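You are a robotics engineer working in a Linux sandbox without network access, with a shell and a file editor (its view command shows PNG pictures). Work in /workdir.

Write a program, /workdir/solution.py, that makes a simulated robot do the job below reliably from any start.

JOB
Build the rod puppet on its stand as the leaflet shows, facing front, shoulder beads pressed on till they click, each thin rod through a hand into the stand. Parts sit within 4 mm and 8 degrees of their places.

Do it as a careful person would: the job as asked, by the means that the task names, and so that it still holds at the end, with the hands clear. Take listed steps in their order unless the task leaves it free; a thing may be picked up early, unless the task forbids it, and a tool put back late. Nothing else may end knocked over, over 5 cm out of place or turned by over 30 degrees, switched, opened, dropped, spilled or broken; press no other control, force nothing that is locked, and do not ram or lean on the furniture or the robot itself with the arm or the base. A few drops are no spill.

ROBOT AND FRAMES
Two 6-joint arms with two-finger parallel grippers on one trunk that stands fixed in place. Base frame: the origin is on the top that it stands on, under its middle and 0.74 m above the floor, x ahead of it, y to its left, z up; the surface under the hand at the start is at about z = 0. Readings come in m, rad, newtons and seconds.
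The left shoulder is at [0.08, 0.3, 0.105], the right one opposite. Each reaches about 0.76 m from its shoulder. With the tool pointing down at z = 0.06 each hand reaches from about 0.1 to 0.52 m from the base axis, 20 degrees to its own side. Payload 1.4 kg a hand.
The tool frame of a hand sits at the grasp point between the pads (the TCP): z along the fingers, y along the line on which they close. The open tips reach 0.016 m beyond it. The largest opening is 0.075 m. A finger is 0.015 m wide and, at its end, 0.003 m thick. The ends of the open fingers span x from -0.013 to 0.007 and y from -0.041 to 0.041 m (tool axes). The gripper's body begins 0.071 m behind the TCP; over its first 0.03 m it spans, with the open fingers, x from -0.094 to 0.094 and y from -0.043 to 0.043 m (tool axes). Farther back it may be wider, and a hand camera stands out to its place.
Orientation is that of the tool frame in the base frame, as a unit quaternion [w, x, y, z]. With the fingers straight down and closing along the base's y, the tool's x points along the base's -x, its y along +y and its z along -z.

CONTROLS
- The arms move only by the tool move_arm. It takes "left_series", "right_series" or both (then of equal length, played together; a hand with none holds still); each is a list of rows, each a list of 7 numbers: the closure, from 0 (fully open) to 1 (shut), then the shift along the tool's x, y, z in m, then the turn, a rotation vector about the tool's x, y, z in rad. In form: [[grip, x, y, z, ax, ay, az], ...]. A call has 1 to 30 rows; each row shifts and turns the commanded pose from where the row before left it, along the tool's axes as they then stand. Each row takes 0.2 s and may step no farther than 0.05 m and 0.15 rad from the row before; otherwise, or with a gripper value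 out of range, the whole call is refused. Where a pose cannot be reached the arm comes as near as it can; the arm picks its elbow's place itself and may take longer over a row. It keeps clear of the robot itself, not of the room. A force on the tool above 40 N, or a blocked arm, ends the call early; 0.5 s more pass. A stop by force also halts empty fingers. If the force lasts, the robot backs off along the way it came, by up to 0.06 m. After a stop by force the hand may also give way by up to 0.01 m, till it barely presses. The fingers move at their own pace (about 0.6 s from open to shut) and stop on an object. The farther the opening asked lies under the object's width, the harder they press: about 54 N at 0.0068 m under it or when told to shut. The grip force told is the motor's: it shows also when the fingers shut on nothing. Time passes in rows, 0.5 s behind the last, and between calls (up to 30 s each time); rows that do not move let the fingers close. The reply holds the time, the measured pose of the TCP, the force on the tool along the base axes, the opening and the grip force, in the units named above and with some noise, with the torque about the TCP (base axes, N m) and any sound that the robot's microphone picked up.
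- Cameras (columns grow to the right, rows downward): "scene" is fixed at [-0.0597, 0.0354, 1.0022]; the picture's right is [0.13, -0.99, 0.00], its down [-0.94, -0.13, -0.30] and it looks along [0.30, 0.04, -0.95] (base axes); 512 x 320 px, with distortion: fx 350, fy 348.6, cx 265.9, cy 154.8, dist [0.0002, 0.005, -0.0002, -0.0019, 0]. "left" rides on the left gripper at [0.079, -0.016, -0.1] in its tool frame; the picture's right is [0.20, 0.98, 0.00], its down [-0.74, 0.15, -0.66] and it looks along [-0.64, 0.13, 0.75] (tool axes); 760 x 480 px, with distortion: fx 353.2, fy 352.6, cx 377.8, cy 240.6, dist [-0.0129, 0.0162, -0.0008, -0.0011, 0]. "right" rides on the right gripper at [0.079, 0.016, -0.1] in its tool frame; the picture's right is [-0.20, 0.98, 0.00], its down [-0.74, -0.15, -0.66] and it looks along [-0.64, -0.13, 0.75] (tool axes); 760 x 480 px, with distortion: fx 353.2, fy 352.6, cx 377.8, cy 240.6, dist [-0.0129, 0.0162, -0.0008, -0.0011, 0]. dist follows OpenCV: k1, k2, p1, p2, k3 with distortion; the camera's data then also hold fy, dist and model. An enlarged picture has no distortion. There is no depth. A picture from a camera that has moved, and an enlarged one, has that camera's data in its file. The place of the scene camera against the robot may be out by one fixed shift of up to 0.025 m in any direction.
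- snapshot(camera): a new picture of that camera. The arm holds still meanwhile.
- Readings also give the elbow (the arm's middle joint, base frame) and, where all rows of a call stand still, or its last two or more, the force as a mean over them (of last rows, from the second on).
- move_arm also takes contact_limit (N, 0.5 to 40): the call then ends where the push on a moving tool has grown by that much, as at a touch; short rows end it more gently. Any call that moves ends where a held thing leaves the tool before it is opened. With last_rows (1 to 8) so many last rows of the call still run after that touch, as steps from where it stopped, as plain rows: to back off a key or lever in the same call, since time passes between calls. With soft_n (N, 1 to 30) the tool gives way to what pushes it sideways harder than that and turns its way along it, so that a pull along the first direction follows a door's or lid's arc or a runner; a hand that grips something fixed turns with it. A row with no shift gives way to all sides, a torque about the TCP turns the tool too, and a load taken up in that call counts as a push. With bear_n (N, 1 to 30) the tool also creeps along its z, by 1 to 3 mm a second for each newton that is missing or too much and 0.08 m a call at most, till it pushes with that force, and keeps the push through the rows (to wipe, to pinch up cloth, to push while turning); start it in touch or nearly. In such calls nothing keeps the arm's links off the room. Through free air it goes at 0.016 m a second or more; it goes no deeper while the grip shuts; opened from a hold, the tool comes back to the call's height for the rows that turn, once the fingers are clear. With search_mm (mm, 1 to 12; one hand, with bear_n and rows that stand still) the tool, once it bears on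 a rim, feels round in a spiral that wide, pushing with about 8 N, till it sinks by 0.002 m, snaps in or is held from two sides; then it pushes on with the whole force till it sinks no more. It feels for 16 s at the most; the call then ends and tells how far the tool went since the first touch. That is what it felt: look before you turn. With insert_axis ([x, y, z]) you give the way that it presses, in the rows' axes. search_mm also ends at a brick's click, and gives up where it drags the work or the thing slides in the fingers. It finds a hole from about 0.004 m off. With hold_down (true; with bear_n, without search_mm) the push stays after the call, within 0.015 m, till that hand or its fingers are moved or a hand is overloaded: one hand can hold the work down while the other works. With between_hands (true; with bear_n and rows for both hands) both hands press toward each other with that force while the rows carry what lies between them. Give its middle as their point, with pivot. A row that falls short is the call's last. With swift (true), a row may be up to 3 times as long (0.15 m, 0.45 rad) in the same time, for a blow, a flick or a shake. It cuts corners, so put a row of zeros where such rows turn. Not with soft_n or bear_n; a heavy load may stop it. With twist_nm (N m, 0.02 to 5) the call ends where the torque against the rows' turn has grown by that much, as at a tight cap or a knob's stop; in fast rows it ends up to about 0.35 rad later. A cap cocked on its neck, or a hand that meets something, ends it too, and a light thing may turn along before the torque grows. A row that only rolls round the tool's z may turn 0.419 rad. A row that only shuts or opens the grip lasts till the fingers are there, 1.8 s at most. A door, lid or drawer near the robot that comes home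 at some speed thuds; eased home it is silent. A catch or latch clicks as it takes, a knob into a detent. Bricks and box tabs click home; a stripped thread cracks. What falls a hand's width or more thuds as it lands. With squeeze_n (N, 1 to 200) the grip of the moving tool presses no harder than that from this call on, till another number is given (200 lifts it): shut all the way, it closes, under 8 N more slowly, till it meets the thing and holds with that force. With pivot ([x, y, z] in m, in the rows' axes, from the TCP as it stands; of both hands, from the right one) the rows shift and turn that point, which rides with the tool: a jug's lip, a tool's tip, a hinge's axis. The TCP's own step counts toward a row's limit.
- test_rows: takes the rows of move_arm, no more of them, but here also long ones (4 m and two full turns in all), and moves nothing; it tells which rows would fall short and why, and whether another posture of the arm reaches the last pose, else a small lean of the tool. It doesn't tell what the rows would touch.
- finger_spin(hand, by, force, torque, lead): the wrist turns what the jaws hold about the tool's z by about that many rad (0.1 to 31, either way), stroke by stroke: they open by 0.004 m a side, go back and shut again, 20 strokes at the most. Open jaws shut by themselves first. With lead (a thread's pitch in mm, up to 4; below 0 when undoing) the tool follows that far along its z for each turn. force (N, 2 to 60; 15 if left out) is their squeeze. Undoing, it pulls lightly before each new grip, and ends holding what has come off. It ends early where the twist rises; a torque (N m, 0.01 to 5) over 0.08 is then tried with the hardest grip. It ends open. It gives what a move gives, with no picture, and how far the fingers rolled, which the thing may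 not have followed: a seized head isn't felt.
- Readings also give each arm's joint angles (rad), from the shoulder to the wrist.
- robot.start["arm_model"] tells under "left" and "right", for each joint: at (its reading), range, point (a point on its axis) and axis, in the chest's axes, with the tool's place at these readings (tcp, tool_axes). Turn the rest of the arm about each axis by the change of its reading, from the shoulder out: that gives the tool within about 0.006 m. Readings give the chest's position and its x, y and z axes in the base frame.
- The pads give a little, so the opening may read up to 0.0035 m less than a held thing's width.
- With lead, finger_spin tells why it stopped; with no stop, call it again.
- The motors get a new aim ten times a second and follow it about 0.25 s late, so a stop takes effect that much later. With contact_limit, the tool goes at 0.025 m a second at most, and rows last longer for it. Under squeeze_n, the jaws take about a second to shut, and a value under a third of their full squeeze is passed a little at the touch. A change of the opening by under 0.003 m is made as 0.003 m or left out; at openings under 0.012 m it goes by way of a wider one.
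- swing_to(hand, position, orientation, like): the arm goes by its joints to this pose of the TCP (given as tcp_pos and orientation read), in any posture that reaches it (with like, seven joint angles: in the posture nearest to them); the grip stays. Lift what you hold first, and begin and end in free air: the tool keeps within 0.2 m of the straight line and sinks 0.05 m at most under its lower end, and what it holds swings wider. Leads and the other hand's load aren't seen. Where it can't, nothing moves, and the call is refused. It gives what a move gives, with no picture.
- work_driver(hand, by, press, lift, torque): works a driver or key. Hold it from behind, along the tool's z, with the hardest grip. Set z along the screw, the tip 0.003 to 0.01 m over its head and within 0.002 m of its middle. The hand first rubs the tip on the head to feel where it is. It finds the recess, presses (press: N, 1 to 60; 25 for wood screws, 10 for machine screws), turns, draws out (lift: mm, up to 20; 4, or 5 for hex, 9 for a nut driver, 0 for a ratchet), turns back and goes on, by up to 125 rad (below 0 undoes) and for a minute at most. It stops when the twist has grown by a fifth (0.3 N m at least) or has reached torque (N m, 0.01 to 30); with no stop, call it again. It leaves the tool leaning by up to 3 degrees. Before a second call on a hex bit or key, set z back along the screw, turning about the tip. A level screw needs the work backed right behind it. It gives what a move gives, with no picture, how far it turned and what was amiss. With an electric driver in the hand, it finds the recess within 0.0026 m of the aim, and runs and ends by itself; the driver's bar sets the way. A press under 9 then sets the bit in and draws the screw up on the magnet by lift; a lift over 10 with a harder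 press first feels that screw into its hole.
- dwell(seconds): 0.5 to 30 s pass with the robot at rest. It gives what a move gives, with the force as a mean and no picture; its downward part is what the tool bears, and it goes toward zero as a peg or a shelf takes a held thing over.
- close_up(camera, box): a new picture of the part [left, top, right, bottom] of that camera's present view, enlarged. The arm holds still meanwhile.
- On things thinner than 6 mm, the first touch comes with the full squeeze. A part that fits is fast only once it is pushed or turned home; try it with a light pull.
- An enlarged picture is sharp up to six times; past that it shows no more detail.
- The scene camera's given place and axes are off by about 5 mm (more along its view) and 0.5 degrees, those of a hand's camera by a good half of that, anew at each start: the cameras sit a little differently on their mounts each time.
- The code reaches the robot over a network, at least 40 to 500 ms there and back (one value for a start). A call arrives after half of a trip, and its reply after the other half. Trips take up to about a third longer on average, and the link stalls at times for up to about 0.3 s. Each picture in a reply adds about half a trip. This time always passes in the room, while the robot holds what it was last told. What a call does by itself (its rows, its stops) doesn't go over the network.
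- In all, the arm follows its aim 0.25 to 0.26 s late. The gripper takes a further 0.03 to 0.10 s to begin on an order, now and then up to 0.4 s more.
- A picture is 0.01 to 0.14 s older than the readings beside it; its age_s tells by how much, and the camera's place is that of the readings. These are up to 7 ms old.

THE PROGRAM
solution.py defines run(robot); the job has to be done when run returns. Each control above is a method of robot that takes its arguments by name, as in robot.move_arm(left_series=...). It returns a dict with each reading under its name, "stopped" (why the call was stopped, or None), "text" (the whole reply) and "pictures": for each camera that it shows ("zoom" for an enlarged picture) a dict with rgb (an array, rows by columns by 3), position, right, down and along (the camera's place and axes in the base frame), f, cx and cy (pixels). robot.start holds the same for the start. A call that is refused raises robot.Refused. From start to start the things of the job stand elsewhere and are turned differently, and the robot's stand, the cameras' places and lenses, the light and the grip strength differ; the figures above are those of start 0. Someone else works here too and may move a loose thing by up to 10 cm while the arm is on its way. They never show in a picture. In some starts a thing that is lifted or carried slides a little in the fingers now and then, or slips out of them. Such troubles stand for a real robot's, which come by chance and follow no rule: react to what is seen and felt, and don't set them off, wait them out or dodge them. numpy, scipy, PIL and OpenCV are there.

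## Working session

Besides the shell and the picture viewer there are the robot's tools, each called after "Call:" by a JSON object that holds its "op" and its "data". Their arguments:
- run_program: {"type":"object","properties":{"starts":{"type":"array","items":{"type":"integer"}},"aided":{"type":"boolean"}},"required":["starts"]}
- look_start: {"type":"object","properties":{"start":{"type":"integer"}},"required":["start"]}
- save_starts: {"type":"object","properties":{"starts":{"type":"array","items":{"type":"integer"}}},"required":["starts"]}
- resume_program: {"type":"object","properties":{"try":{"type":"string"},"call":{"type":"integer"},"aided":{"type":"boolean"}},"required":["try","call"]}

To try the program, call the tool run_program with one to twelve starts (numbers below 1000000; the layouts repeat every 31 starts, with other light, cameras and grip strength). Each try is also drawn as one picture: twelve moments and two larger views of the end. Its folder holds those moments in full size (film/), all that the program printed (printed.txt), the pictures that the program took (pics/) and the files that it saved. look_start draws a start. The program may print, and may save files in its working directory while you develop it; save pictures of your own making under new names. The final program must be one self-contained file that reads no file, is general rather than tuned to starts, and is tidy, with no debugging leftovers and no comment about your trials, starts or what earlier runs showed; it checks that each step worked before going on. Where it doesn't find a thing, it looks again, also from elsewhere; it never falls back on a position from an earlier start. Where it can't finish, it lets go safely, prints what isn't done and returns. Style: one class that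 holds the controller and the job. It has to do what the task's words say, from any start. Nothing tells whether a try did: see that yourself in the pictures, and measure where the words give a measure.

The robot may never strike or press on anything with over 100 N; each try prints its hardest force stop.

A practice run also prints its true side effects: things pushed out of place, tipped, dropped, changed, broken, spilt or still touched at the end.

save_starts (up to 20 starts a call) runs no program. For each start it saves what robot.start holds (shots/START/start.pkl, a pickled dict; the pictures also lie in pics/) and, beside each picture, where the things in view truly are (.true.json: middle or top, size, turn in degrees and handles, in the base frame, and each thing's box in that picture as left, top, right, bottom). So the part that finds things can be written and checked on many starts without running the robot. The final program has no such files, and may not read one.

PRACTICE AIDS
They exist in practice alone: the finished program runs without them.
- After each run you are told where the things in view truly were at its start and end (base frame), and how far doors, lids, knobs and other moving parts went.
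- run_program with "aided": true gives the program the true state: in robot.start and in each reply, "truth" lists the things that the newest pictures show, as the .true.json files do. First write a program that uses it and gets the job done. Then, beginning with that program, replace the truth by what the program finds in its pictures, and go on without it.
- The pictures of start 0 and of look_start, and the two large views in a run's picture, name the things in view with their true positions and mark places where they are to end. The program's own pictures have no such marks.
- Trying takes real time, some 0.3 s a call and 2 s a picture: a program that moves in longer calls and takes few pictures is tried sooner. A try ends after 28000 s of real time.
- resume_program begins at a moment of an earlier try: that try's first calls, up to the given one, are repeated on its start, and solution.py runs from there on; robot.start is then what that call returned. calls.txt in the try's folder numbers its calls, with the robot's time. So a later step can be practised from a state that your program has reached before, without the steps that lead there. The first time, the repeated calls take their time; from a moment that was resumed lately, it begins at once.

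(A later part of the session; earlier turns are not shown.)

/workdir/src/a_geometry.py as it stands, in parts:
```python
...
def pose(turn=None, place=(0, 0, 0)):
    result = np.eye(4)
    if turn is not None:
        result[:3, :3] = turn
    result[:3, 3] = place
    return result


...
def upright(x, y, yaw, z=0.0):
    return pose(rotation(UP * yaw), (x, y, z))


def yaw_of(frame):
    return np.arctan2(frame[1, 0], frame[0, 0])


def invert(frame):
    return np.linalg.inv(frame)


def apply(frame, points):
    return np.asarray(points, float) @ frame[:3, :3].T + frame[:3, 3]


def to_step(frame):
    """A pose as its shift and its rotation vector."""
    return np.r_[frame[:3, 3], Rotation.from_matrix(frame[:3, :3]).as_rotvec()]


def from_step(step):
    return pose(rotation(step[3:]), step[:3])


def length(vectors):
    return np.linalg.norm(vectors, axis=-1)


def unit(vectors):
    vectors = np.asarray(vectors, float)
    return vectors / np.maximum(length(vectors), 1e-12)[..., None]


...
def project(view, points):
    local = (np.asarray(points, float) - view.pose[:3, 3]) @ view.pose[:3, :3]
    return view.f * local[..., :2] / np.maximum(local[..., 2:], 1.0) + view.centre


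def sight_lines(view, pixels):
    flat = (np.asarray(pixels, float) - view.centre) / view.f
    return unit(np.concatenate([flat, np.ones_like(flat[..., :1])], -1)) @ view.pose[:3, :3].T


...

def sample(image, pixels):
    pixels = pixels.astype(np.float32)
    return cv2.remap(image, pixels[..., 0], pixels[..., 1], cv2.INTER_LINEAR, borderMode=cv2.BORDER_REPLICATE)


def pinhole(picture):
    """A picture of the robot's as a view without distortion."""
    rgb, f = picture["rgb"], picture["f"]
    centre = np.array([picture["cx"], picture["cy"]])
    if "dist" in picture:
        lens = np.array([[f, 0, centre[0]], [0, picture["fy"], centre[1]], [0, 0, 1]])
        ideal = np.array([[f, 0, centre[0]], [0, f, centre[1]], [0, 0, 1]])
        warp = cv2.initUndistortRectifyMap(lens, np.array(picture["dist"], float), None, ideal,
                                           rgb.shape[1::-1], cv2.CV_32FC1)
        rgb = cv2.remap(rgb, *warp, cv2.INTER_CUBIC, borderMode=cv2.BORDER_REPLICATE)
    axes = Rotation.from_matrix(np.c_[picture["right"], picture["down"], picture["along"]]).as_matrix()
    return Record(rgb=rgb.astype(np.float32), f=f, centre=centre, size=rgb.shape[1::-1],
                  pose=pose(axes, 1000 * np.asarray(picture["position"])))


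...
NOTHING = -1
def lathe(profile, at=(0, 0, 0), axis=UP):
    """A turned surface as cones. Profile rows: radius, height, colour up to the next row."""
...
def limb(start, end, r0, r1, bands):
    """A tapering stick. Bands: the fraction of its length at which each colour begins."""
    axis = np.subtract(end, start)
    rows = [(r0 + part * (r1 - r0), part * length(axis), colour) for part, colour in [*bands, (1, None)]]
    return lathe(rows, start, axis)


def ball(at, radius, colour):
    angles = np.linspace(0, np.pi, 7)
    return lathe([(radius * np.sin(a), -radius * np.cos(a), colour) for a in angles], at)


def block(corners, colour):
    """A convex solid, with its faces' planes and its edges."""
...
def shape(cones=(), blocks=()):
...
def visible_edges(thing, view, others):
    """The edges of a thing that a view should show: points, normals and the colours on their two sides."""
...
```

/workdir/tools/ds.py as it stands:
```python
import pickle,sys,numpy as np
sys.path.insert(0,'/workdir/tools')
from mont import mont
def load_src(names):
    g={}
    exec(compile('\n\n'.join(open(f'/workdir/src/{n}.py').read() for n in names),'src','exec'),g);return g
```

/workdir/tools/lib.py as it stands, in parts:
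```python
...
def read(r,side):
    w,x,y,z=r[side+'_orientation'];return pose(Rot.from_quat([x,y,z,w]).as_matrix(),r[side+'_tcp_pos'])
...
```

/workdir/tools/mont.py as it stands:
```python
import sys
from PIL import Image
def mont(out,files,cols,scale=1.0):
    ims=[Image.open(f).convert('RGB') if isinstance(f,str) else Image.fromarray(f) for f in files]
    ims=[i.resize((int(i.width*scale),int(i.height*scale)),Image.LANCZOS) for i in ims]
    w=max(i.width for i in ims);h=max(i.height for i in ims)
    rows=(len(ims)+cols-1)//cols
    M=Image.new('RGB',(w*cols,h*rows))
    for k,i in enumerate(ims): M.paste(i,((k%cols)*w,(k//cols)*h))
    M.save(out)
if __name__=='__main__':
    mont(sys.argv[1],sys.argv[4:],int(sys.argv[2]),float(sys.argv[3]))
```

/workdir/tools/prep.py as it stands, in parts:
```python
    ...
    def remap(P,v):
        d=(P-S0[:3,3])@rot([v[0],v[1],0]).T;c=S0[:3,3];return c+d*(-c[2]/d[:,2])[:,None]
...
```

View /workdir/tmp/a.png

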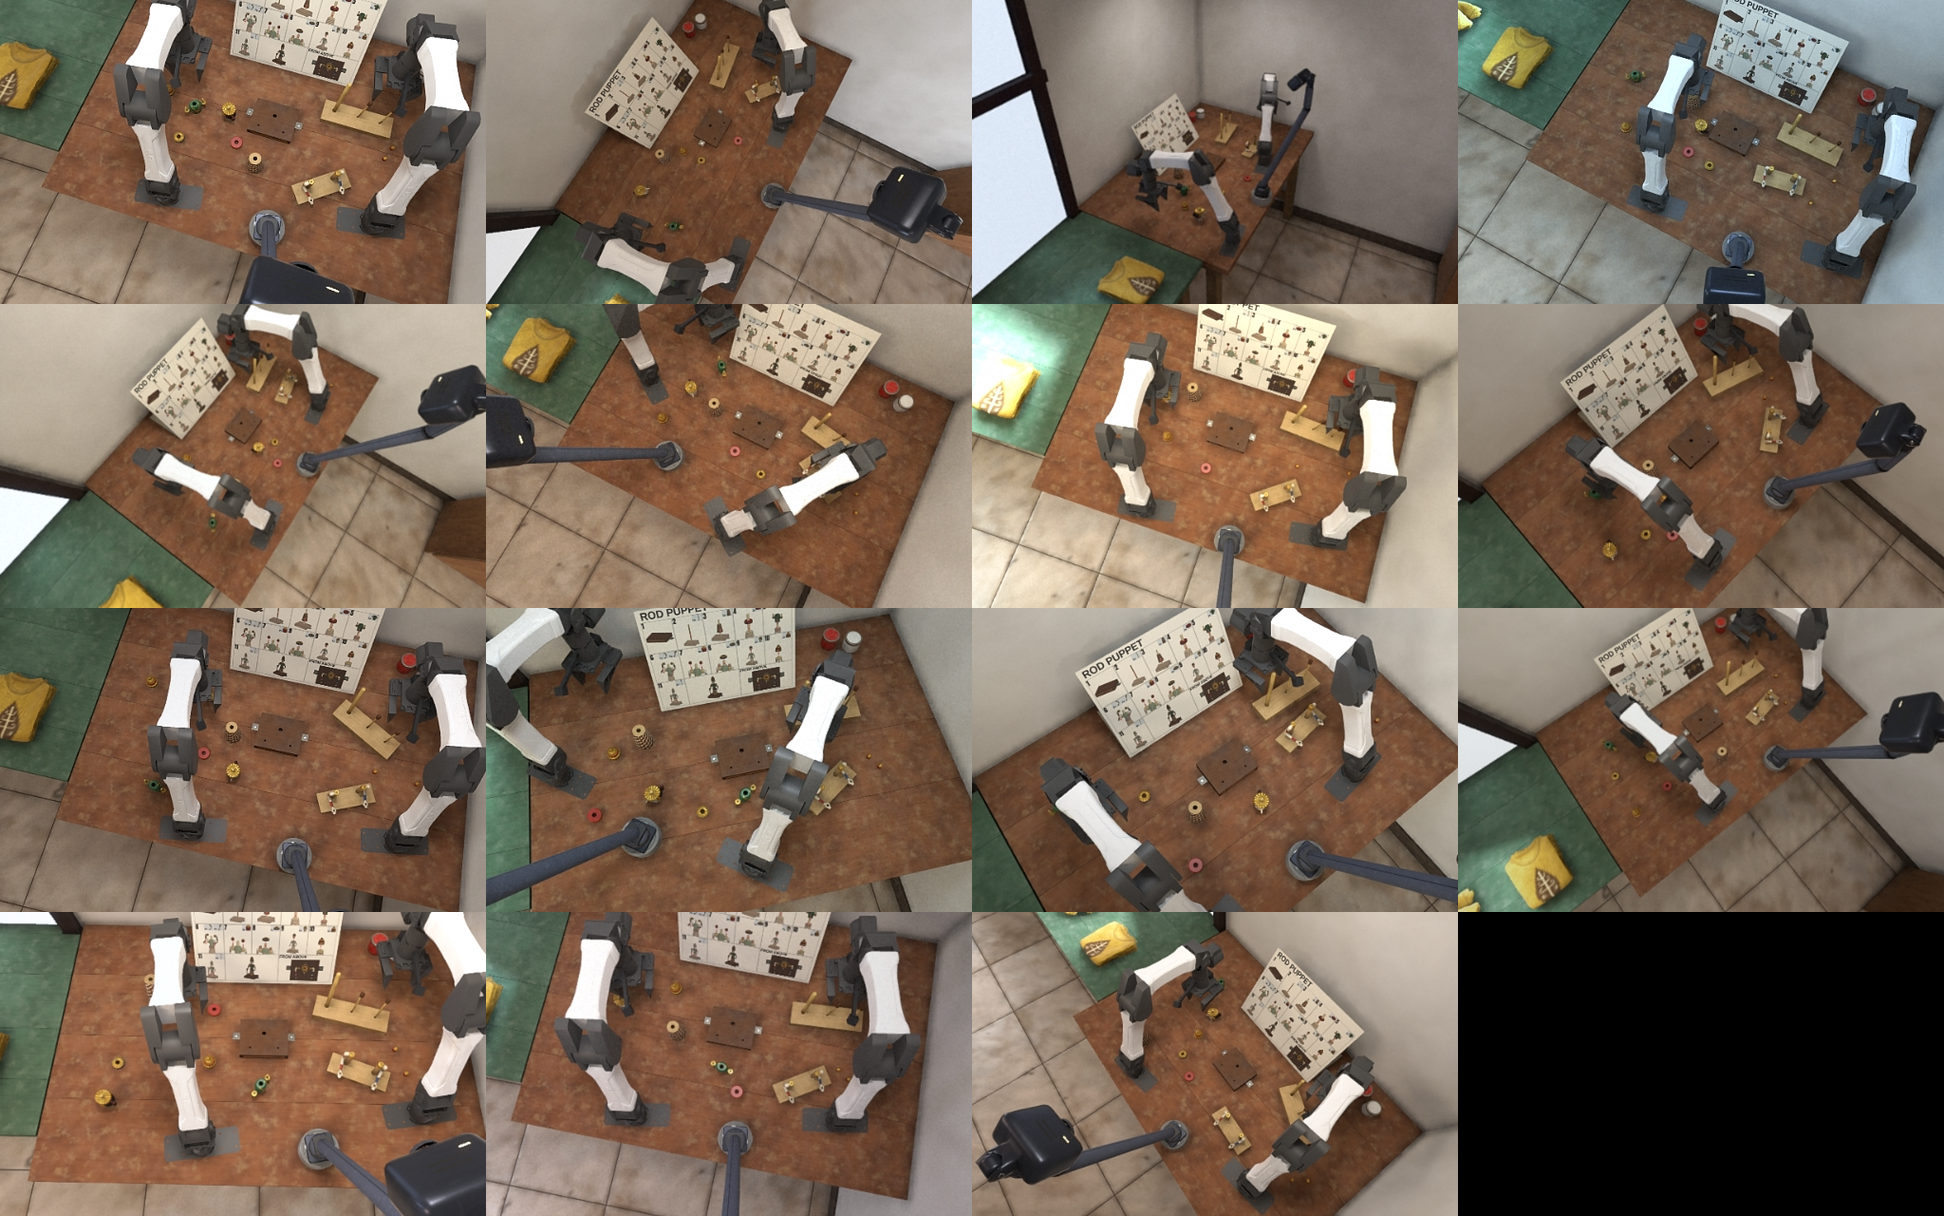

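```bash
cd /workdir && python - <<'EOF'
s=open('src/a_geometry.py').read()
s=s.replace('''def sample(image, pixels):
    pixels = pixels.astype(np.float32)
    return cv2.remap(image, pixels[..., 0], pixels[..., 1], cv2.INTER_LINEAR, borderMode=cv2.BORDER_REPLICATE)
''','''def sample(image, pixels):
    return cv2.remap(image, np.ascontiguousarray(pixels, np.float32), None, cv2.INTER_LINEAR,
                     borderMode=cv2.BORDER_REPLICATE)
''')
s=s.replace("Record(rgb=rgb.astype(np.float32), f=f,","Record(rgb=cv2.GaussianBlur(rgb, (0, 0), 0.6), f=f,")
open('src/a_geometry.py','w').write(s)
EOF
cat > src/c_fitting.py <<'EOF'
# ---------------------------------------------------------------- fitting things to pictures

TONE_LOW, TONE_STEP, TONE_COUNT = np.array([-1.6, -1.2, -2.4]), np.array([0.05, 0.04, 0.1]), np.array([60, 60, 40])


def tones(view, pixels):
    """Redness, blueness and brightness at the pixels, as logarithms relative to the table's colour."""
    levels = np.log(sample(view.rgb, pixels) + np.float32(8)) - view.balance
    levels[..., [0, 2]] -= levels[..., [1]]
    return levels[..., [0, 2, 1]]


def likeness_table():
    """For every colour, how well each tone suits it, from 0 to 1. The last row, for NOTHING, is all ones."""
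    cells = TONE_LOW + (np.indices(TONE_COUNT).reshape(3, -1).T + 0.5) * TONE_STEP
    rows = [np.min([(((cells - shade[:3]) / shade[3:]) ** 2).sum(1) for shade in SHADES[colour]], 0)
            for colour in sorted(SHADES)]
    return np.exp(-0.25 * np.maximum(np.array([*rows, 0 * rows[0]]) - 4, 0)).astype(np.float32)


LIKENESS = likeness_table()


def tone_cells(tone):
    cell = np.clip((tone - TONE_LOW) / TONE_STEP, 0, TONE_COUNT - 1).astype(int)
    return (cell[..., 0] * TONE_COUNT[1] + cell[..., 1]) * TONE_COUNT[2] + cell[..., 2]


def edge_scores(view, edges, pixels, reach):
    """From 0 to 1, how much the picture looks like these edges when they are laid at these pixels."""
    sides = [tones(view, pixels + sign * edges.across * reach) for sign in (-1, 1)]
    cells = [tone_cells(side) for side in sides]
    contrast = (sides[0] - sides[1]) ** 2 @ np.array([2.0, 2.0, 1.0])
    score = contrast / (contrast + 0.012)
    for k in (0, 1):
        known = 0.1 + 0.9 * LIKENESS[edges.colours[k], cells[k]]
        score *= np.where(edges.colours[k] == NOTHING, 1 - 0.5 * LIKENESS[edges.colours[1 - k], cells[k]], known)
    return score


def expected_edges(thing, view, things, most):
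    """A thing's visible edges with their pixels and with how these move as the thing moves."""
    edges = visible_edges(thing, view, [t for t in [*things, *view.robot] if t is not thing])
    if len(edges.points) < 6:
        return None
    chosen = np.unique(np.linspace(0, len(edges.points) - 1, most).astype(int))
    points, normals = edges.points[chosen], edges.normals[chosen]
    axes = thing.pose[:3, :3].T
    moves = np.concatenate([np.broadcast_to(axes[:, None], (3, *points.shape)),
                            np.cross(axes[:, None], points - thing.pose[:3, 3])])
    pixels = project(view, points)
    along = unit(project(view, points + 0.01 * unit(np.cross(normals, points - view.pose[:3, 3]))) - pixels)
    across = along[:, ::-1] * [1, -1]
    scale = ((project(view, points + 0.01 * normals) - pixels) * across).sum(1) / 0.01
    return Record(points=points, normals=normals, colours=edges.colours[:, chosen], pixels=pixels, moves=moves,
                  across=across * np.sign(scale)[:, None], scale=np.abs(scale),
                  flow=(project(view, points + 1e-4 * moves) - pixels) / 1e-4)


def search(thing, views, things, rounds=4, tries=250):
    """Moves a thing, within its doubt, to where its edges suit the views best. Gives the score there."""
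    shown = [(view, edges) for view in views if (edges := expected_edges(thing, view, things, 70))]
    if not shown:
        return 0.0
    chance = np.random.default_rng(0)
    root = np.linalg.cholesky(thing.doubt)
    best, spread, score = np.zeros(6), 1.3 * np.eye(6), 0.0
    for _ in range(rounds):
        guesses = best + chance.normal(size=(tries, 6)) @ spread.T * np.linspace(0, 1.2, tries)[:, None] ** 0.5
        scores = -0.002 * (guesses ** 2).sum(1)
        for view, edges in shown:
            blur = np.sqrt(np.mean(np.tensordot((root @ spread).T, edges.flow, 1) ** 2) * 6)
            reach = np.maximum(np.clip(0.5 * blur, 0.5 * edges.scale, thing.shape.radius / 14 * edges.scale), 1.8)
            pixels = edges.pixels + np.tensordot(guesses @ root.T, edges.flow, 1)
            scores += edge_scores(view, edges, pixels, reach[:, None]).sum(1) / sum(len(e.points) for _, e in shown)
        elite = guesses[np.argsort(-scores)[:tries // 14]]
        best, score = elite[0], scores.max()
        spread = np.linalg.cholesky(0.35 * np.cov(elite.T) + 0.05 * spread @ spread.T)
    thing.pose = thing.pose @ from_step(root @ best)
    return score


def measure_edges(view, edges, reach):
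    """How far each edge truly lies from where it is expected (mm), and how clear it is."""
    span = np.maximum(reach * edges.scale, 1.5)
    offsets = np.linspace(-1.3, 1.3, 23)[:, None] * span
    pixels = edges.pixels + offsets[..., None] * edges.across
    stride = np.maximum(0.12 * span, 1)[:, None] * edges.across
    slope = length(sum(sample(view.rgb, pixels + aside + stride).astype(float) - sample(view.rgb, pixels + aside - stride)
                       for aside in np.multiply.outer([-1.5, 0, 1.5], edges.across[:, ::-1] * [1, -1])))
    before, here, after = slope[:-2], slope[1:-1], slope[2:]
    clear = edge_scores(view, edges, pixels[1:-1], np.maximum(0.6 * edges.scale, 2)[:, None])
    clear *= (here >= before) & (here > after)
    peak = np.argmax(clear * np.sqrt(here) * np.exp(-0.5 * (offsets[1:-1] / span) ** 2), 0), np.arange(len(span))
    between = (after[peak] - before[peak]) / np.maximum(2 * (2 * here[peak] - before[peak] - after[peak]), 1e-6)
    found = offsets[1:-1][peak] + np.clip(between, -0.5, 0.5) * (offsets[1] - offsets[0])
    return found / edges.scale, clear[peak] * np.minimum(here[peak] / 20, 1)


def refine(movers, views, things, priors):
    """Fits several things to the edges in several views at once, allowing for a small error of each view.

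    Sets each thing's pose, doubt and support (how much of its outline the pictures bear out)."""
    count = 6 * len(movers)
    size = count + len(views) * (3 + len(movers))
    errors = np.zeros(size - count)
    for reach in (1.8, 1.0, 0.6):
        rows, gaps, weights, noises, tally = [], [], [], [], np.zeros((len(movers), 2))
        for (v, view), (m, thing) in itertools.product(enumerate(views), enumerate(movers)):
            edges = expected_edges(thing, view, things, 260)
            if not edges:
                continue
            row, first = np.zeros((len(edges.points), size)), count + v * (3 + len(movers))
            row[:, 6 * m:6 * m + 6] = (edges.moves * edges.normals).sum(2).T
            row[:, first:first + 3] = edges.normals * view.error
            outward = ((edges.points - edges.points.mean(0)) * edges.normals).sum(1)
            noise = np.hypot(0.15, 0.25 / edges.scale)
            row[:, first + 3 + m] = 0.6 * noise * outward / (np.abs(outward).mean() + 0.1)
            known = row[:, count:] @ errors
            edges.pixels = edges.pixels + (known * edges.scale)[:, None] * edges.across
            gap, clear = measure_edges(view, edges, reach)
            tally[m] += clear.sum(), len(clear)
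            rows.append(row), gaps.append(gap + known), noises.append(noise)
            weights.append(clear ** 2 * min(1, 50 / len(clear)) / noise ** 2)
        for thing, (borne, expected) in zip(movers, tally):
            thing.support, thing.shown = borne / max(expected, 12), int(expected)
        if not rows:
            return
        rows, gaps, weights, noises = map(np.concatenate, (rows, gaps, weights, noises))
        belief, start, step = np.eye(size), np.zeros(size), np.r_[np.zeros(count), errors]
        for m, (thing, (prior, doubt)) in enumerate(zip(movers, priors)):
            belief[6 * m:6 * m + 6, 6 * m:6 * m + 6] = np.linalg.inv(doubt)
            start[6 * m:6 * m + 6] = to_step(invert(thing.pose) @ prior)
        for width in np.geomspace(4 * reach, 1.3, 6):
            weighted = rows.T * weights / (1 + ((gaps - rows @ step) / (width * noises)) ** 2 / 2) ** 2
            doubt = np.linalg.inv(belief + weighted @ rows)
            step = doubt @ (belief @ start + weighted @ gaps)
        errors = step[count:]
        for m, thing in enumerate(movers):
            thing.pose = thing.pose @ from_step(step[6 * m:6 * m + 6])
            thing.doubt = doubt[6 * m:6 * m + 6, 6 * m:6 * m + 6]


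def fit(movers, views, things):
    priors = [(thing.pose, thing.doubt) for thing in movers]
    for thing in movers:
        search(thing, views, things)
    refine(movers, views, things, priors)


def doubt_of(shifts, turns, about=np.eye(4)):
    """Covariance of a thing's pose from deviations in mm and degrees along the axes of a frame fixed to it."""
    turn, lever = about[:3, :3], np.cross(np.eye(3), about[:3, 3])
    carry = np.block([[turn, lever @ turn], [np.zeros((3, 3)), turn]])
    return carry @ np.diag(np.r_[np.broadcast_to(shifts, 3), np.radians(np.broadcast_to(turns, 3))] ** 2) @ carry.T
EOF
cat > tools/col.py <<'EOF'
from ds import *
import cv2
D=pickle.load(open('tmp/g0.pkl','rb'))
def tab(D,cam):
    px=np.concatenate([d[2]['rgb'][::8,::8].reshape(-1,3) for d in D if d[1]==cam and d[0] in('cal','map')]).astype(float)
    m=(px[:,0]>1.25*px[:,1])&(px[:,1]>px[:,2]);return np.median(px[m],0)
for n in('g0','h3','h10','g13'):
    X=pickle.load(open(f'tmp/{n}.pkl','rb'));print(n,[tab(X,c) for c in('scene','left','right')])
b=np.log(tab(D,'left')+8)
def t(i,u,v):
    l=np.log(D[i][2]['rgb'][v-1:v+2,130+u-1:130+u+2].reshape(-1,3).mean(0)+8)-b;return np.round([l[0]-l[1],l[2]-l[1],l[1]],2)
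for n,a in dict(woodtop=(14,350,120),bore=(14,295,175),batik=(16,300,250),pink=(20,250,100),red=(22,200,140),red2=(22,250,250),green=(26,160,190),green2=(29,320,130),gold=(33,120,150),gold2=(48,300,15),gold3=(41,200,80),blue=(35,330,100),white=(44,200,60),white2=(44,270,130),black=(44,240,260),brown=(44,300,360),brown2=(44,380,450),knob=(66,390,275),rod=(66,300,240),side=(70,300,70),grey=(60,200,350)).items(): print(n,t(*a))
EOF
python tools/col.py
```

```text
g0 [array([129.,  87.,  62.]), array([137.,  95.,  68.]), array([111.,  75.,  53.])]
h3 [array([112.,  87.,  71.]), array([112.,  76.,  63.]), array([98., 67., 48.])]
h10 [array([123.,  84.,  61.]), array([120.,  79.,  55.]), array([115.,  81.,  57.])]Traceback (most recent call last):
  File "/workdir/tools/col.py", line 8, in <module>
    X=pickle.load(open(f'tmp/{n}.pkl','rb'));print(n,[tab(X,c) for c in('scene','left','right')])
                                                      ~~~^^^^^
  File "/workdir/tools/col.py", line 5, in tab
    px=np.concatenate([d[2]['rgb'][::8,::8].reshape(-1,3) for d in D if d[1]==cam and d[0] in('cal','map')]).astype(float)
       ~~~~~~~~~~~~~~^^^^^^^^^^^^^^^^^^^^^^^^^^^^^^^^^^^^^^^^^^^^^^^^^^^^^^^^^^^^^^^^^^^^^^^^^^^^^^^^^^^^^^^
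ValueError: need at least one array to concatenate
```

```bash
cd /workdir && sed -i "s/for n in('g0','h3','h10','g13')/for n in()/" tools/col.py && python tools/col.py; python -c "
import pickle
for n in 'h3','h10':
  D=pickle.load(open(f'tmp/{n}.pkl','rb'))
  for t in D[0][3]['truth']: print(n,t['name'],t['centre'],t['yaw'])
"
```

```text
woodtop [-0.19 -0.03  0.45]
bore [-0.14 -0.12 -1.23]
batik [-0.18  0.19 -1.36]
pink [0.17 0.26 0.11]
red [ 0.23 -0.66 -0.92]
red2 [ 0.45  0.2  -0.43]
green [-0.66  0.08  0.21]
green2 [-0.67 -0.2  -0.72]
gold [-0.07 -0.61  0.08]
gold2 [-0.53 -0.22 -0.82]
gold3 [-0.32 -0.11  0.91]
blue [-0.39  0.58 -1.06]
white [-0.22  0.11  0.02]
white2 [-0.23  0.09  0.27]
black [ 0.11 -0.17 -1.17]
brown [ 0.17 -0.21 -1.33]
brown2 [-0.03  0.04 -0.33]
knob [ 0.07 -0.12 -0.67]
rod [-0.03 -0.34 -0.15]
side [-0.04 -0.15 -0.47]
grey [-0.31  0.28 -0.21]
h3 thick main rod [0.427, -0.06, 0.101] -99.0
h3 batik puppet skirt [0.442, 0.297, 0.039] 144.0
h3 red sash ring [0.259, 0.256, 0.007] 62.0
h3 green puppet torso [0.466, 0.526, 0.027] -64.0
h3 blue collar [0.236, 0.172, 0.006] 169.0
h3 white-faced puppet head [0.35, 0.237, 0.036] 156.0
h3 gold puppet crown [0.277, 0.494, 0.021] -99.0
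h3 red-cuffed puppet arm [0.248, -0.023, 0.054] -89.0
h3 thin hand rod [0.415, -0.137, 0.07] -99.0
h3 blue-cuffed puppet arm [0.249, -0.115, 0.054] -90.0
h3 thin hand rod [0.404, -0.206, 0.07] -99.0
h3 rod holder [0.41, -0.133, 0.013] -99.0
h3 white paint tin [0.604, -0.343, 0.025] -59.0
h3 red paint tin [0.639, -0.282, 0.025] -99.0
h3 arm holder [0.258, -0.069, 0.042] -90.0
h3 puppet leaflet [0.656, 0.08, 0.133] -99.0
h10 thick main rod [0.383, -0.278, 0.101] -100.0
h10 batik puppet skirt [0.3, 0.109, 0.039] -116.0
h10 red sash ring [0.202, 0.209, 0.007] -11.0
h10 green puppet torso [0.581, 0.351, 0.027] 94.0
h10 blue collar [0.443, 0.175, 0.006] 165.0
h10 white-faced puppet head [0.192, -0.033, 0.036] -131.0
h10 gold puppet crown [0.461, 0.328, 0.021] -31.0
h10 red-cuffed puppet arm [0.25, -0.25, 0.054] -91.0
h10 thin hand rod [0.37, -0.354, 0.07] -100.0
h10 blue-cuffed puppet arm [0.249, -0.342, 0.054] -91.0
h10 thin hand rod [0.358, -0.423, 0.07] -100.0
h10 red shoulder bead [0.108, -0.483, 0.008] 84.0
h10 rod holder [0.365, -0.351, 0.013] -100.0
h10 arm holder [0.259, -0.296, 0.042] -91.0
h10 red paint tin [0.604, -0.459, 0.025] -99.0
h10 puppet leaflet [0.621, -0.097, 0.133] -99.0
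```

```bash
cd /workdir && cat > src/b_parts.py <<'EOF'
# ---------------------------------------------------------------- the things of the job

# Each colour's shades: redness, blueness and brightness (see tones), then their deviations.
SHADES = {
    TABLE: [(0, 0, -0.1, .08, .08, .35)],
    WOOD: [(-.15, -.1, .2, .08, .12, .35), (-.04, -.25, -.3, .08, .12, .35)],
    GOLD: [(-.1, -.55, .1, .12, .2, .4), (-.28, -.2, .7, .08, .2, .2)],
    RED: [(.2, .25, .1, .12, .1, .3), (.5, .2, -.7, .2, .15, .5)],
    GREEN: [(-.7, 0, -.3, .15, .15, .6)],
    BLUE: [(-.5, .7, -.7, .2, .2, .5)],
    WHITE: [(-.25, .15, .3, .07, .1, .4)],
    BLACK: [(-.2, .2, -1.2, .12, .15, .4)],
    BROWN: [(0, 0, -.5, .1, .12, .3), (.1, -.1, -1.1, .1, .15, .4)],
    BATIK: [(.15, -.2, -.6, .15, .2, .4), (-.2, .1, .2, .12, .15, .4)],
    GREY: [(-.33, .3, -.4, .1, .12, .6)],
    BORE: [(0, -.1, -1.5, .3, .3, .5)],
}

# Each thing's origin is at the foot of its axis; z is up and x is its front.
STAND_TOP = 26.0
HAND_HOLES = {"red arm": (44.0, -44.0), "blue arm": (44.0, 44.0)}
ROD_HOLES = ((0.0, -75.0), (0.0, 5.0), (0.0, 75.0))
POSTS = {"red arm": (-10.0, -40.0, 72.0), "blue arm": (-10.0, 40.0, 72.0)}
SHOULDERS = {"red arm": (0.0, -30.0, 30.0), "blue arm": (0.0, 30.0, 30.0)}


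def disc(radius, at, colour):
    return lathe([(radius, 0.02, colour), (0, 0.02)], at)


def puppet_arm(side, cuff):
    shoulder, elbow, hand = (0.0, 14.0 * side, 7.0), (0.0, 14.0 * side, -40.0), (44.0, 14.0 * side, -46.0)
    return shape(lathe([(3.3, 0.0, GOLD), (8.0, 0.0, GOLD), (8.0, 12.5, GOLD), (6.6, 14.0, GOLD), (3.3, 14.0, BORE), (3.3, 0.0)])
                 + limb((0.0, 7.0 * side, 7.0), shoulder, 5.0, 5.3, [(0, WHITE)]) + ball(shoulder, 5.5, WHITE)
                 + limb(shoulder, elbow, 5.0, 4.6, [(0, WHITE), (0.4, cuff), (0.65, WHITE)]) + ball(elbow, 4.9, WHITE)
                 + limb(elbow, (37.0, 14.0 * side, -40.0), 4.9, 4.0, [(0, WHITE), (0.45, cuff), (0.88, WHITE)])
                 + lathe([(4.0, 0.0, WHITE), (6.0, 0.0, WHITE), (8.0, 3.5, WHITE), (8.0, 7.5, WHITE), (6.0, 11.0, WHITE),
                          (4.0, 11.0, WHITE), (4.0, 0.0)], hand)
                 + ball((54.0, 14.0 * side, -41.0), 4.7, WHITE))


SHAPES = {
    "stand": shape(
        disc(6.6, (0, 0, STAND_TOP), BORE) + [c for at in HAND_HOLES.values() for c in disc(3.5, (*at, STAND_TOP), BORE)],
        [box((-45.0, 70.0), (-70.0, 70.0), (0, STAND_TOP), BROWN),
         box((-12.0, 12.0), (70.0, 94.0), (0, 3.0), GREY), box((-12.0, 12.0), (-94.0, -70.0), (0, 3.0), GREY)]),
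    "rod holder": shape([], [box((-35, 35), (-110, 110), (0, 26), WOOD)]),
    "arm holder": shape(
        [c for x, y, z in POSTS.values() for c in lathe([(8.0, 12.0, WOOD), (8.0, z, WOOD), (2.3, z, WOOD), (2.3, 84, WOOD), (0, 84)], (x, y, 0))],
        [box((-30, 30), (-85, 85), (0, 12.0), WOOD)]),
    "main rod": shape(lathe([(0, 0, WOOD), (4.0, 0, WOOD), (6, 3.0, WOOD), (6, 187.0, WOOD), (4.0, 190, WOOD), (0, 190)])),
    "thin rod": shape(lathe([(0, 0, WOOD), (2.3, 2.0, WOOD), (2.3, 112.0, BROWN), (6.0, 114.0, BROWN), (6.0, 125.0, BROWN),
                             (3.0, 128, BROWN), (0, 128)])),
    "skirt": shape(lathe([(6.5, 0, WOOD), (27.0, 0, BATIK), (22.5, 39, BATIK), (18.0, 78, WOOD), (6.5, 78, BORE), (6.5, 0)])),
    "sash": shape(lathe([(6.5, 0, RED), (17.5, 0, RED), (20.0, 3.0, RED), (20.0, 11.0, RED), (17.5, 14, RED), (6.5, 14, RED),
                         (6.5, 0)])),
    "torso": shape(
        lathe([(6.5, 0, GREEN), (13.0, 0, GREEN), (13.0, 46.0, GREEN), (6.5, 46.0, BORE), (6.5, 0)])
        + [c for side in (-1, 1) for c in
           lathe([(13.5, 0, GREEN), (13.0, 10.0, GREEN), (15.5, 26.0, GREEN), (15.5, 38.0, GREEN), (11.5, 45.5, GREEN), (10.0, 45.5)], (0, 3.0 * side, 0))
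           + limb((0, 16 * side, 26.0), (0, 26 * side, 26.0), 4.5, 4.5, [(0, GREEN)])]
        + [c for at in SHOULDERS.values() for c in
           lathe([(0, -7.0, GOLD), (4.5, -5.5, GOLD), (7.3, -1.5, GOLD), (6.8, 0, GOLD), (2.7, 0, WOOD), (2.7, 21.5, WOOD), (1.8, 23.0, WOOD), (0, 23.0)], at)]),
    "red arm": puppet_arm(-1, RED),
    "blue arm": puppet_arm(1, BLUE),
    "bead": shape(lathe([(0, 0, RED), (5.5, 0, RED), (7.0, 3.0, RED), (7.0, 10.0, RED), (6.3, 11.5, GOLD), (3.0, 15, GOLD), (0, 15)])),
    "collar": shape(lathe([(6.7, 0, BLUE), (18.0, 0, BLUE), (17.5, 8.0, GOLD), (11.0, 12, GOLD), (6.7, 12, BLUE), (6.7, 0)])),
    "head": shape(
        lathe([(0, 0, WHITE), (11.0, 0, WHITE), (10.0, 14.0, WHITE), (16.0, 26.0, WHITE), (18.0, 38.0, WHITE), (17.5, 50.0, GOLD),
               (19.0, 52.0, GOLD), (19.5, 58.0, GOLD), (5.0, 58.0, WOOD), (5.0, 70.0, WOOD), (3.5, 72, WOOD), (0, 72)])
        + ball((-6.0, 0, 38.0), 17.5, BLACK) + limb((15.0, 0, 42.0), (29.0, 0, 34.0), 2.5, 2.3, [(0, WHITE)])
        + limb((-18.0, 0, 30.0), (-29.0, 0, 38.0), 7.0, 5.0, [(0, BLACK)]) + ball((-29.0, 0, 38.0), 5.0, BLACK)
        + limb((-29.0, 0, 38.0), (-26.0, 0, 52.0), 5.0, 3.0, [(0, BLACK)])
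        + [c for side in (-1, 1) for c in ball((-3.0, 14.5 * side, 42.0), 7.0, GOLD)]),
    "crown": shape(lathe([(0, 0, GOLD), (19.0, 0, GOLD), (19.0, 4.0, GREEN), (19.0, 8.0, GOLD), (19.0, 12.0, GOLD), (15.0, 15.0, RED),
                          (15.5, 22.0, RED), (14.0, 24.0, GOLD), (8.0, 33.0, GOLD), (4.0, 36.0, GOLD), (5.0, 39.0, GOLD), (2.0, 42, GOLD), (0, 42)])),
}


def thing_at(kind, frame, doubt=None):
    return Record(kind=kind, shape=SHAPES[kind], pose=frame, doubt=doubt, support=0.0, shown=0)
EOF
cat > tools/dv.py <<'EOF'
from ds import *
import cv2,time
G=load_src(['a_geometry','b_parts','c_fitting']);globals().update({k:v for k,v in G.items() if k[:2]!='__'})
np.set_printoptions(precision=2,suppress=True,linewidth=160)
def views(n,scale=1.0):
    D=pickle.load(open(f'/workdir/tmp/{n}.pkl','rb'));V={};bal={}
    for cam in('scene','left','right'):
        px=np.concatenate([d[2]['rgb'][::8,::8].reshape(-1,3) for d in D if d[1]==cam and 'dist' in d[2]]).astype(float)
        m=(px[:,0]>1.25*px[:,1])&(px[:,1]>px[:,2]);bal[cam]=np.log(np.median(px[m],0)+8).astype(np.float32)
    for i,d in enumerate(D):
        if 'C' not in d[2]: continue
        v=pinhole(d[2]);v.pose=d[2]['C'].copy();v.pose[:3,3]*=1000/scale;v.balance=bal[d[1]];v.robot=[];v.error=0.3;v.cam=d[1];v.tag=d[0];v.r=d[3];v.i=i;V[i]=v
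    return V
def overlay(v,things,others=(),size=480,margin=1.1,allv=None):
    c=np.mean([apply(t.pose,t.shape.middle) for t in things],0);r=max(t.shape.radius+length(apply(t.pose,t.shape.middle)-c) for t in things)
    E=[visible_edges(t,v,[o for o in[*things,*others,*v.robot] if o is not t]) for t in things]
    P=np.concatenate([project(v,e.points) for e in E])
    if len(P)<3: return np.zeros((size,size,3),np.uint8)
    m=(P.min(0)+P.max(0))/2;h=(P.max(0)-P.min(0)).max()/2*margin+4;k=size/2/h
    A=np.array([[k,0,size/2-k*m[0]],[0,k,size/2-k*m[1]]])
    im=cv2.warpAffine(v.rgb,A,(size,size),flags=cv2.INTER_CUBIC);im=(255*(im/255)**0.75).astype(np.uint8)
    for p in P@A[:,:2].T+A[:,2]: cv2.circle(im,(int(p[0]*16),int(p[1]*16)),18,(0,255,255),-1,cv2.LINE_AA,4)
    cv2.putText(im,str(getattr(v,'i','')),(3,14),0,0.5,(255,255,0),1)
    return im
def tri(*obs):
    A=np.zeros((3,3));b=np.zeros(3)
    for v,u in obs:
        d=sight_lines(v,u);M=np.eye(3)-np.outer(d,d);A+=M;b+=M@v.pose[:3,3]
    p=np.linalg.solve(A,b);return p,[round(float(length(project(v,p)-u)),1) for v,u in obs]
def pview(v,T,xr,yr,res,grid=10):
    xs=np.arange(xr[0],xr[1],res);ys=np.arange(yr[1],yr[0],-res);Gd=np.stack(np.meshgrid(xs,ys),-1)
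    im=sample(v.rgb,project(v,apply(T,np.dstack([Gd,0*Gd[...,0]]))));im=(255*(im/255)**0.7).astype(np.uint8);o=im.copy()
    for x in np.arange(np.ceil(xr[0]/grid)*grid,xr[1],grid):
        u=int(round((x-xr[0])/res));cv2.line(o,(u,0),(u,9999),(0,255,255),1)
        for z in im,o: cv2.putText(z,'%d'%x,(u+2,12),0,0.42,(255,255,0),1)
    for y in np.arange(np.ceil(yr[0]/grid)*grid,yr[1],grid):
        w=int(round((yr[1]-y)/res));cv2.line(o,(0,w),(9999,w),(0,255,255),1)
        for z in im,o: cv2.putText(z,'%d'%y,(2,w-2),0,0.42,(255,255,0),1)
    return cv2.addWeighted(im,0.7,o,0.3,0)
EOF
cat > tmp/m1.py <<'EOF'
import sys;sys.path.insert(0,'/workdir/tools')
from dv import *
V=views('g0');ims=[]
for kind,x,y,yaw,ids in(('skirt',200,57.5,0,(14,16,18)),('sash',262,123.5,0,(20,22,24)),('torso',357,270,-143,(26,29,31)),('collar',258,307,0,(33,35,37,39)),('head',350,158,36,(41,44)),('crown',410,372,0,(46,48,50)),('bead',273,-342,0,(72,74))):
    t=thing_at(kind,upright(x,y,np.radians(yaw)),doubt_of((3,3,0.1),(.1,.1,4)));t0=time.time()
    fit([t],[V[i] for i in ids],[]);print(kind,t.pose[:3,3],np.degrees(yaw_of(t.pose)),t.support,np.sqrt(np.diag(t.doubt))[:3],time.time()-t0)
    ims+=[overlay(V[i],[t],size=400) for i in ids]
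mont('tmp/a.png',ims,5)
EOF
python tmp/m1.py
```

```text
skirt [200.44  56.48   0.11] -5.762957957167319e-05 0.6069384824441615 [0.2  0.26 0.1 ] 0.05643129348754883
sash [263.52 124.03   0.04] -1.5841156156360122e-07 0.7139938526773552 [0.19 0.18 0.1 ] 0.044194936752319336
torso [360.8  269.71   0.12] -143.49560241492904 0.4912897681145106 [0.19 0.22 0.1 ] 0.13518595695495605
collar [258.63 307.04   0.03] 4.977727129775418e-07 0.7196274247058977 [0.16 0.17 0.1 ] 0.060202598571777344
head [353.63 158.73   0.02] 35.40133356343737 0.4556984376875516 [0.25 0.25 0.1 ] 0.11372804641723633
crown [413.74 373.04   0.05] 8.714818917448777e-07 0.5337440039756952 [0.25 0.18 0.1 ] 0.07687902450561523
bead [ 274.28 -343.19    0.  ] 8.101516849261402e-07 0.6553991583607369 [0.22 0.22 0.1 ] 0.0306394100189209
```

View /workdir/tmp/a.png

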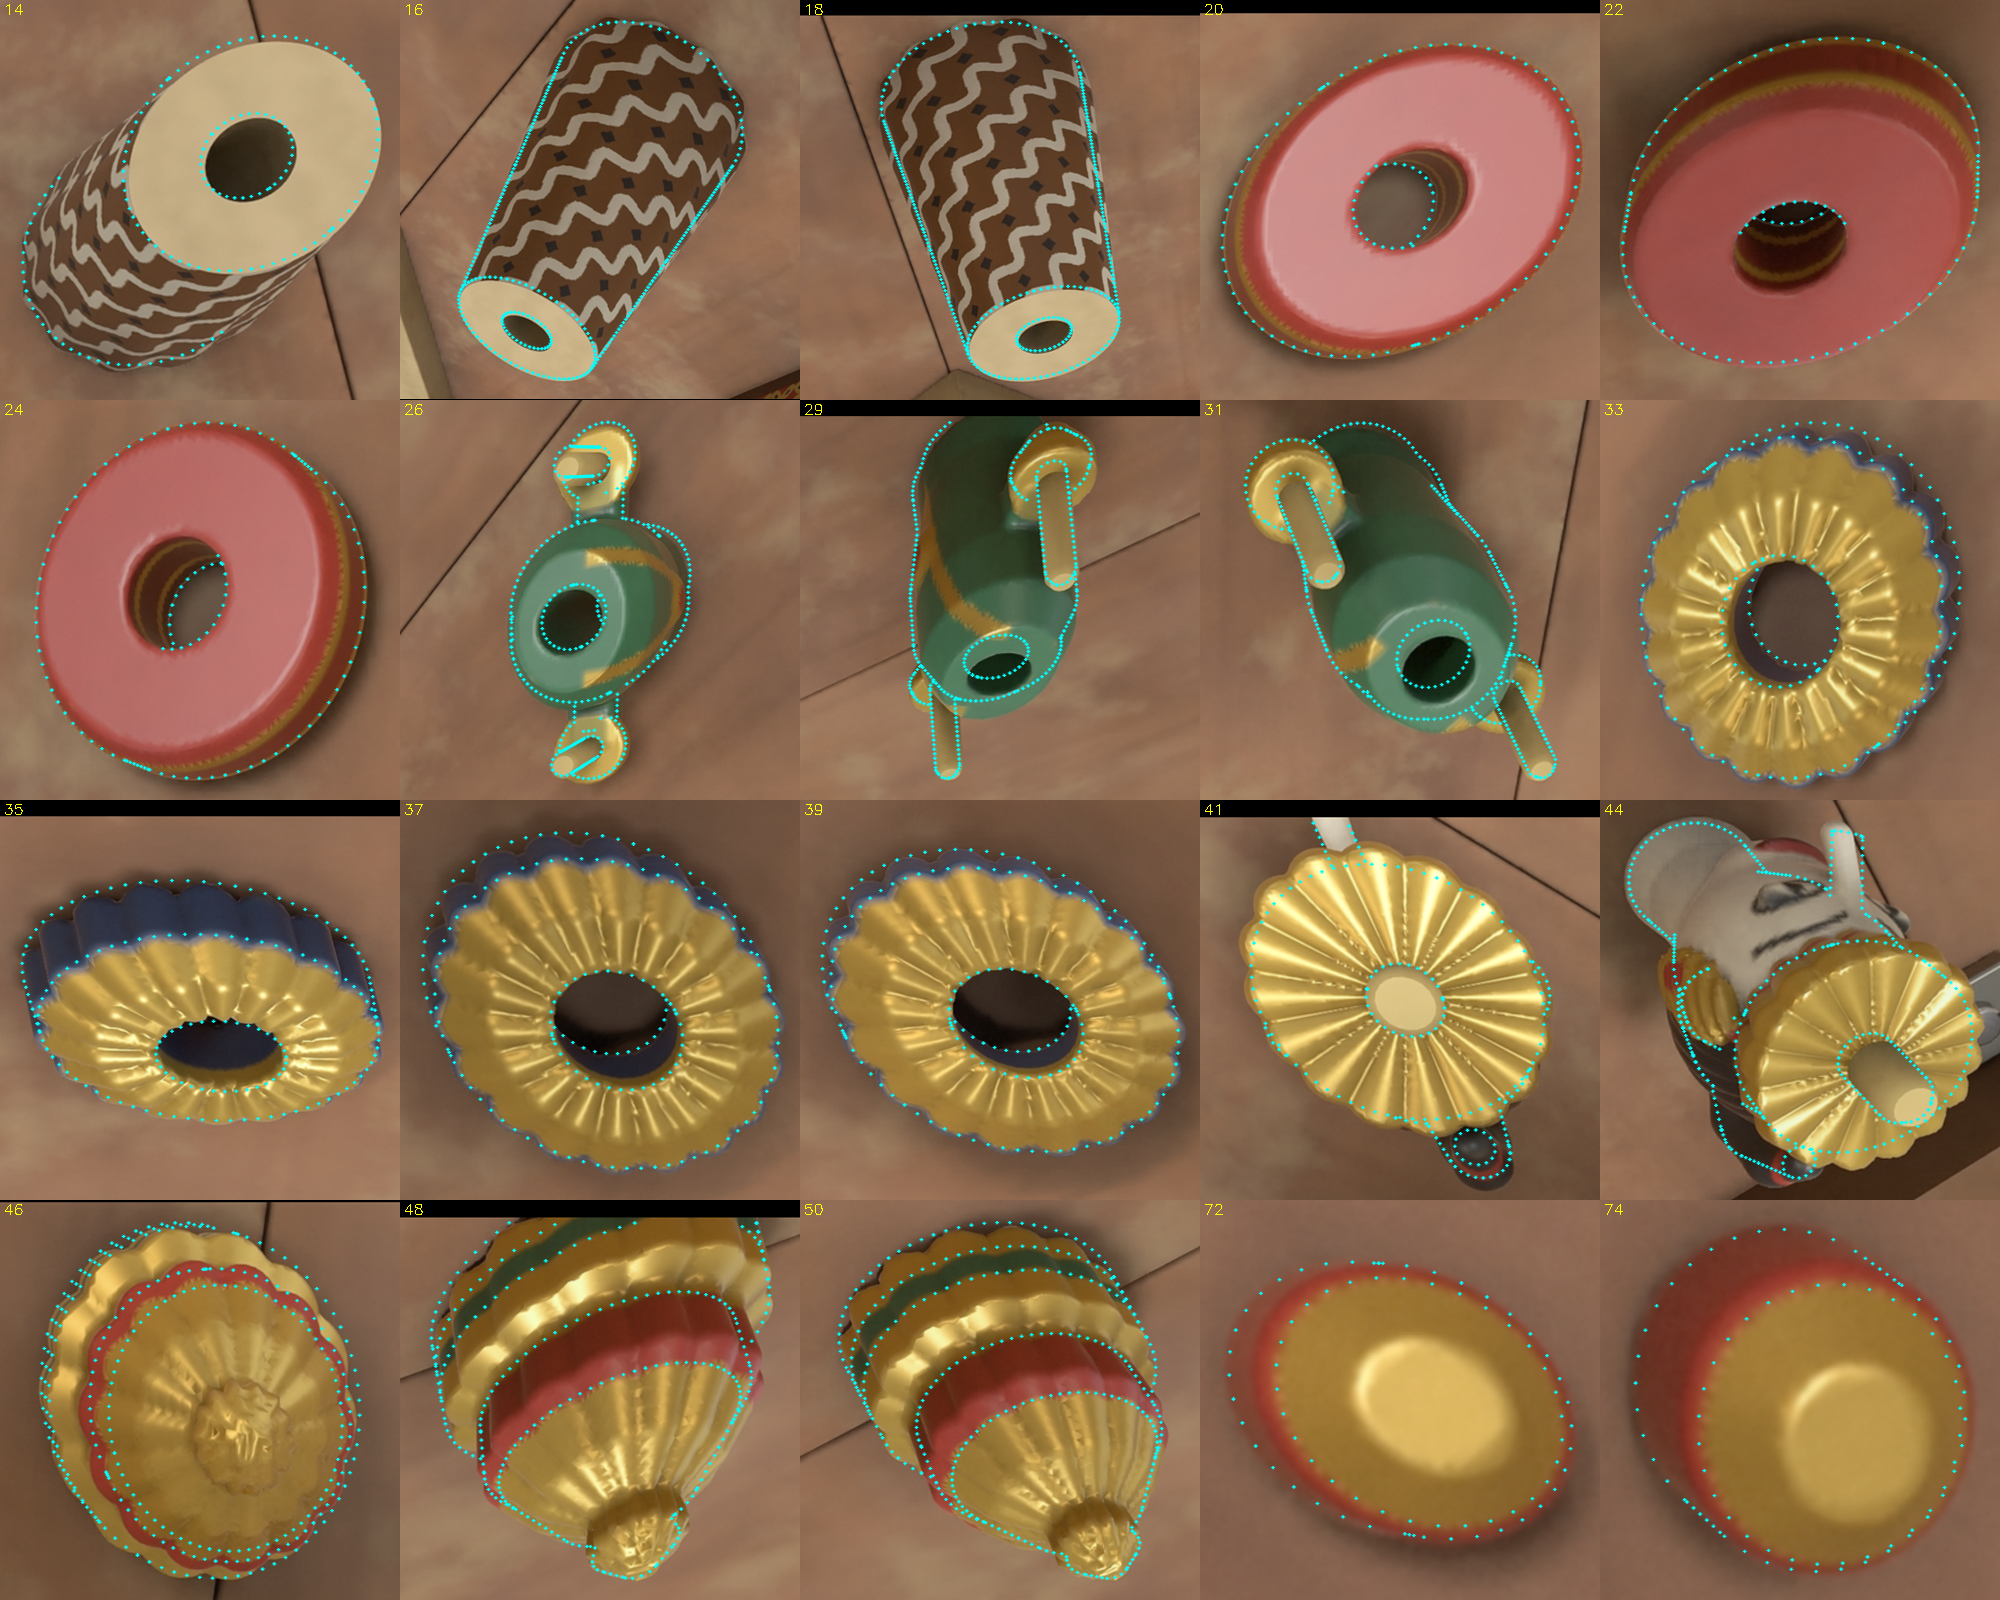

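```bash
cd /workdir && cat > tmp/m2.py <<'EOF'
import sys;sys.path.insert(0,'/workdir/tools')
from dv import *
import json
K={'batik puppet skirt':'skirt','red sash ring':'sash','green puppet torso':'torso','blue collar':'collar','gold puppet crown':'crown','rod holder':'rod holder','arm holder':'arm holder','red shoulder bead':'bead'}
out={}
for n in('g0','h3','h10'):
    V=views(n);tr=V[0].r.get('truth') or json.load(open('shots/0/pics/000_scene.true.json'))['things']
    tiles=[V[i] for i in range(4,13)]+[v for v in V.values() if v.tag=='cal'];A=[];B=[];off=np.array([16.,-2]) if n=='g0' else None
    for t in sorted(tr,key=lambda t:'sash' not in t['name']):
        if t['name'] in K:
            c=np.array(t['centre'][:2])*1000
            th=thing_at(K[t['name']],upright(*(c+(0 if off is None else off)),np.radians(t['yaw']-90)),doubt_of((12,12,0.1) if off is None else (4,4,.1),(.1,.1,1)))
            fit([th],tiles,[]);print(n,th.kind,th.pose[:2,3]-c,round(th.support,2),th.shown)
            if off is None: off=th.pose[:2,3]-c
            if th.support>0.3: A.append(c);B.append(th.pose[:2,3])
    A=np.array(A)@[1,1j];B=np.array(B)@[1,1j];s=np.polyfit(A,B,1);print(abs(s[0]),np.angle(s[0],1),s[1],np.abs(np.polyval(s,A)-B));out[n]=s
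pickle.dump(out,open('tmp/sim.pkl','wb'))
EOF
python tmp/m2.py
```

```text
g0 sash [16.59 -2.5 ] 0.52 1343
g0 skirt [15.41 -3.24] 0.42 2026
g0 torso [19.78 -0.94] 0.52 3388
g0 collar [17.45  0.33] 0.58 1115
g0 crown [19.88  1.13] 0.39 2227
g0 bead [13.85 -7.58] 0.4 566
g0 bead [14.36 -7.63] 0.39 570
g0 rod holder [15.7 -7.9] 0.46 3884
1.012561909551986 -0.35768434154145917 (12.797957040425583-2.011965067348239j) [0.51 0.82 1.   0.31 0.98 0.29 0.76 0.59]
h3 sash [15.41  0.47] 0.6 318
h3 skirt [16.49  2.13] 0.53 992
h3 torso [15.86  4.23] 0.56 599
h3 collar [15.39  0.75] 0.4 478
h3 crown [15.21  2.09] 0.32 427
h3 rod holder [18.06 -0.97] 0.48 1856
h3 arm holder [18.04 -1.71] 0.42 2272
1.006798899983437 0.2731035838562788 (15.1314248662155-2.10868385632208j) [0.48 0.24 0.54 0.77 0.75 0.5  0.91]
h10 sash [18.57  9.83] 0.51 213
h10 skirt [19.48  8.49] 0.42 574
h10 torso [24.3  11.71] 0.59 585
h10 collar [21.3   9.25] 0.54 335
h10 crown [21.94 11.15] 0.38 724
h10 bead [17.32  3.36] 0.44 121
h10 rod holder [20.09  4.83] 0.56 1219
h10 arm holder [19.55  5.2 ] 0.49 1856
1.0102189180700745 -0.063691067200155 (16.83941300836213+8.30382219999013j) [0.69 0.8  1.23 0.44 0.02 0.13 0.53 0.45]
```

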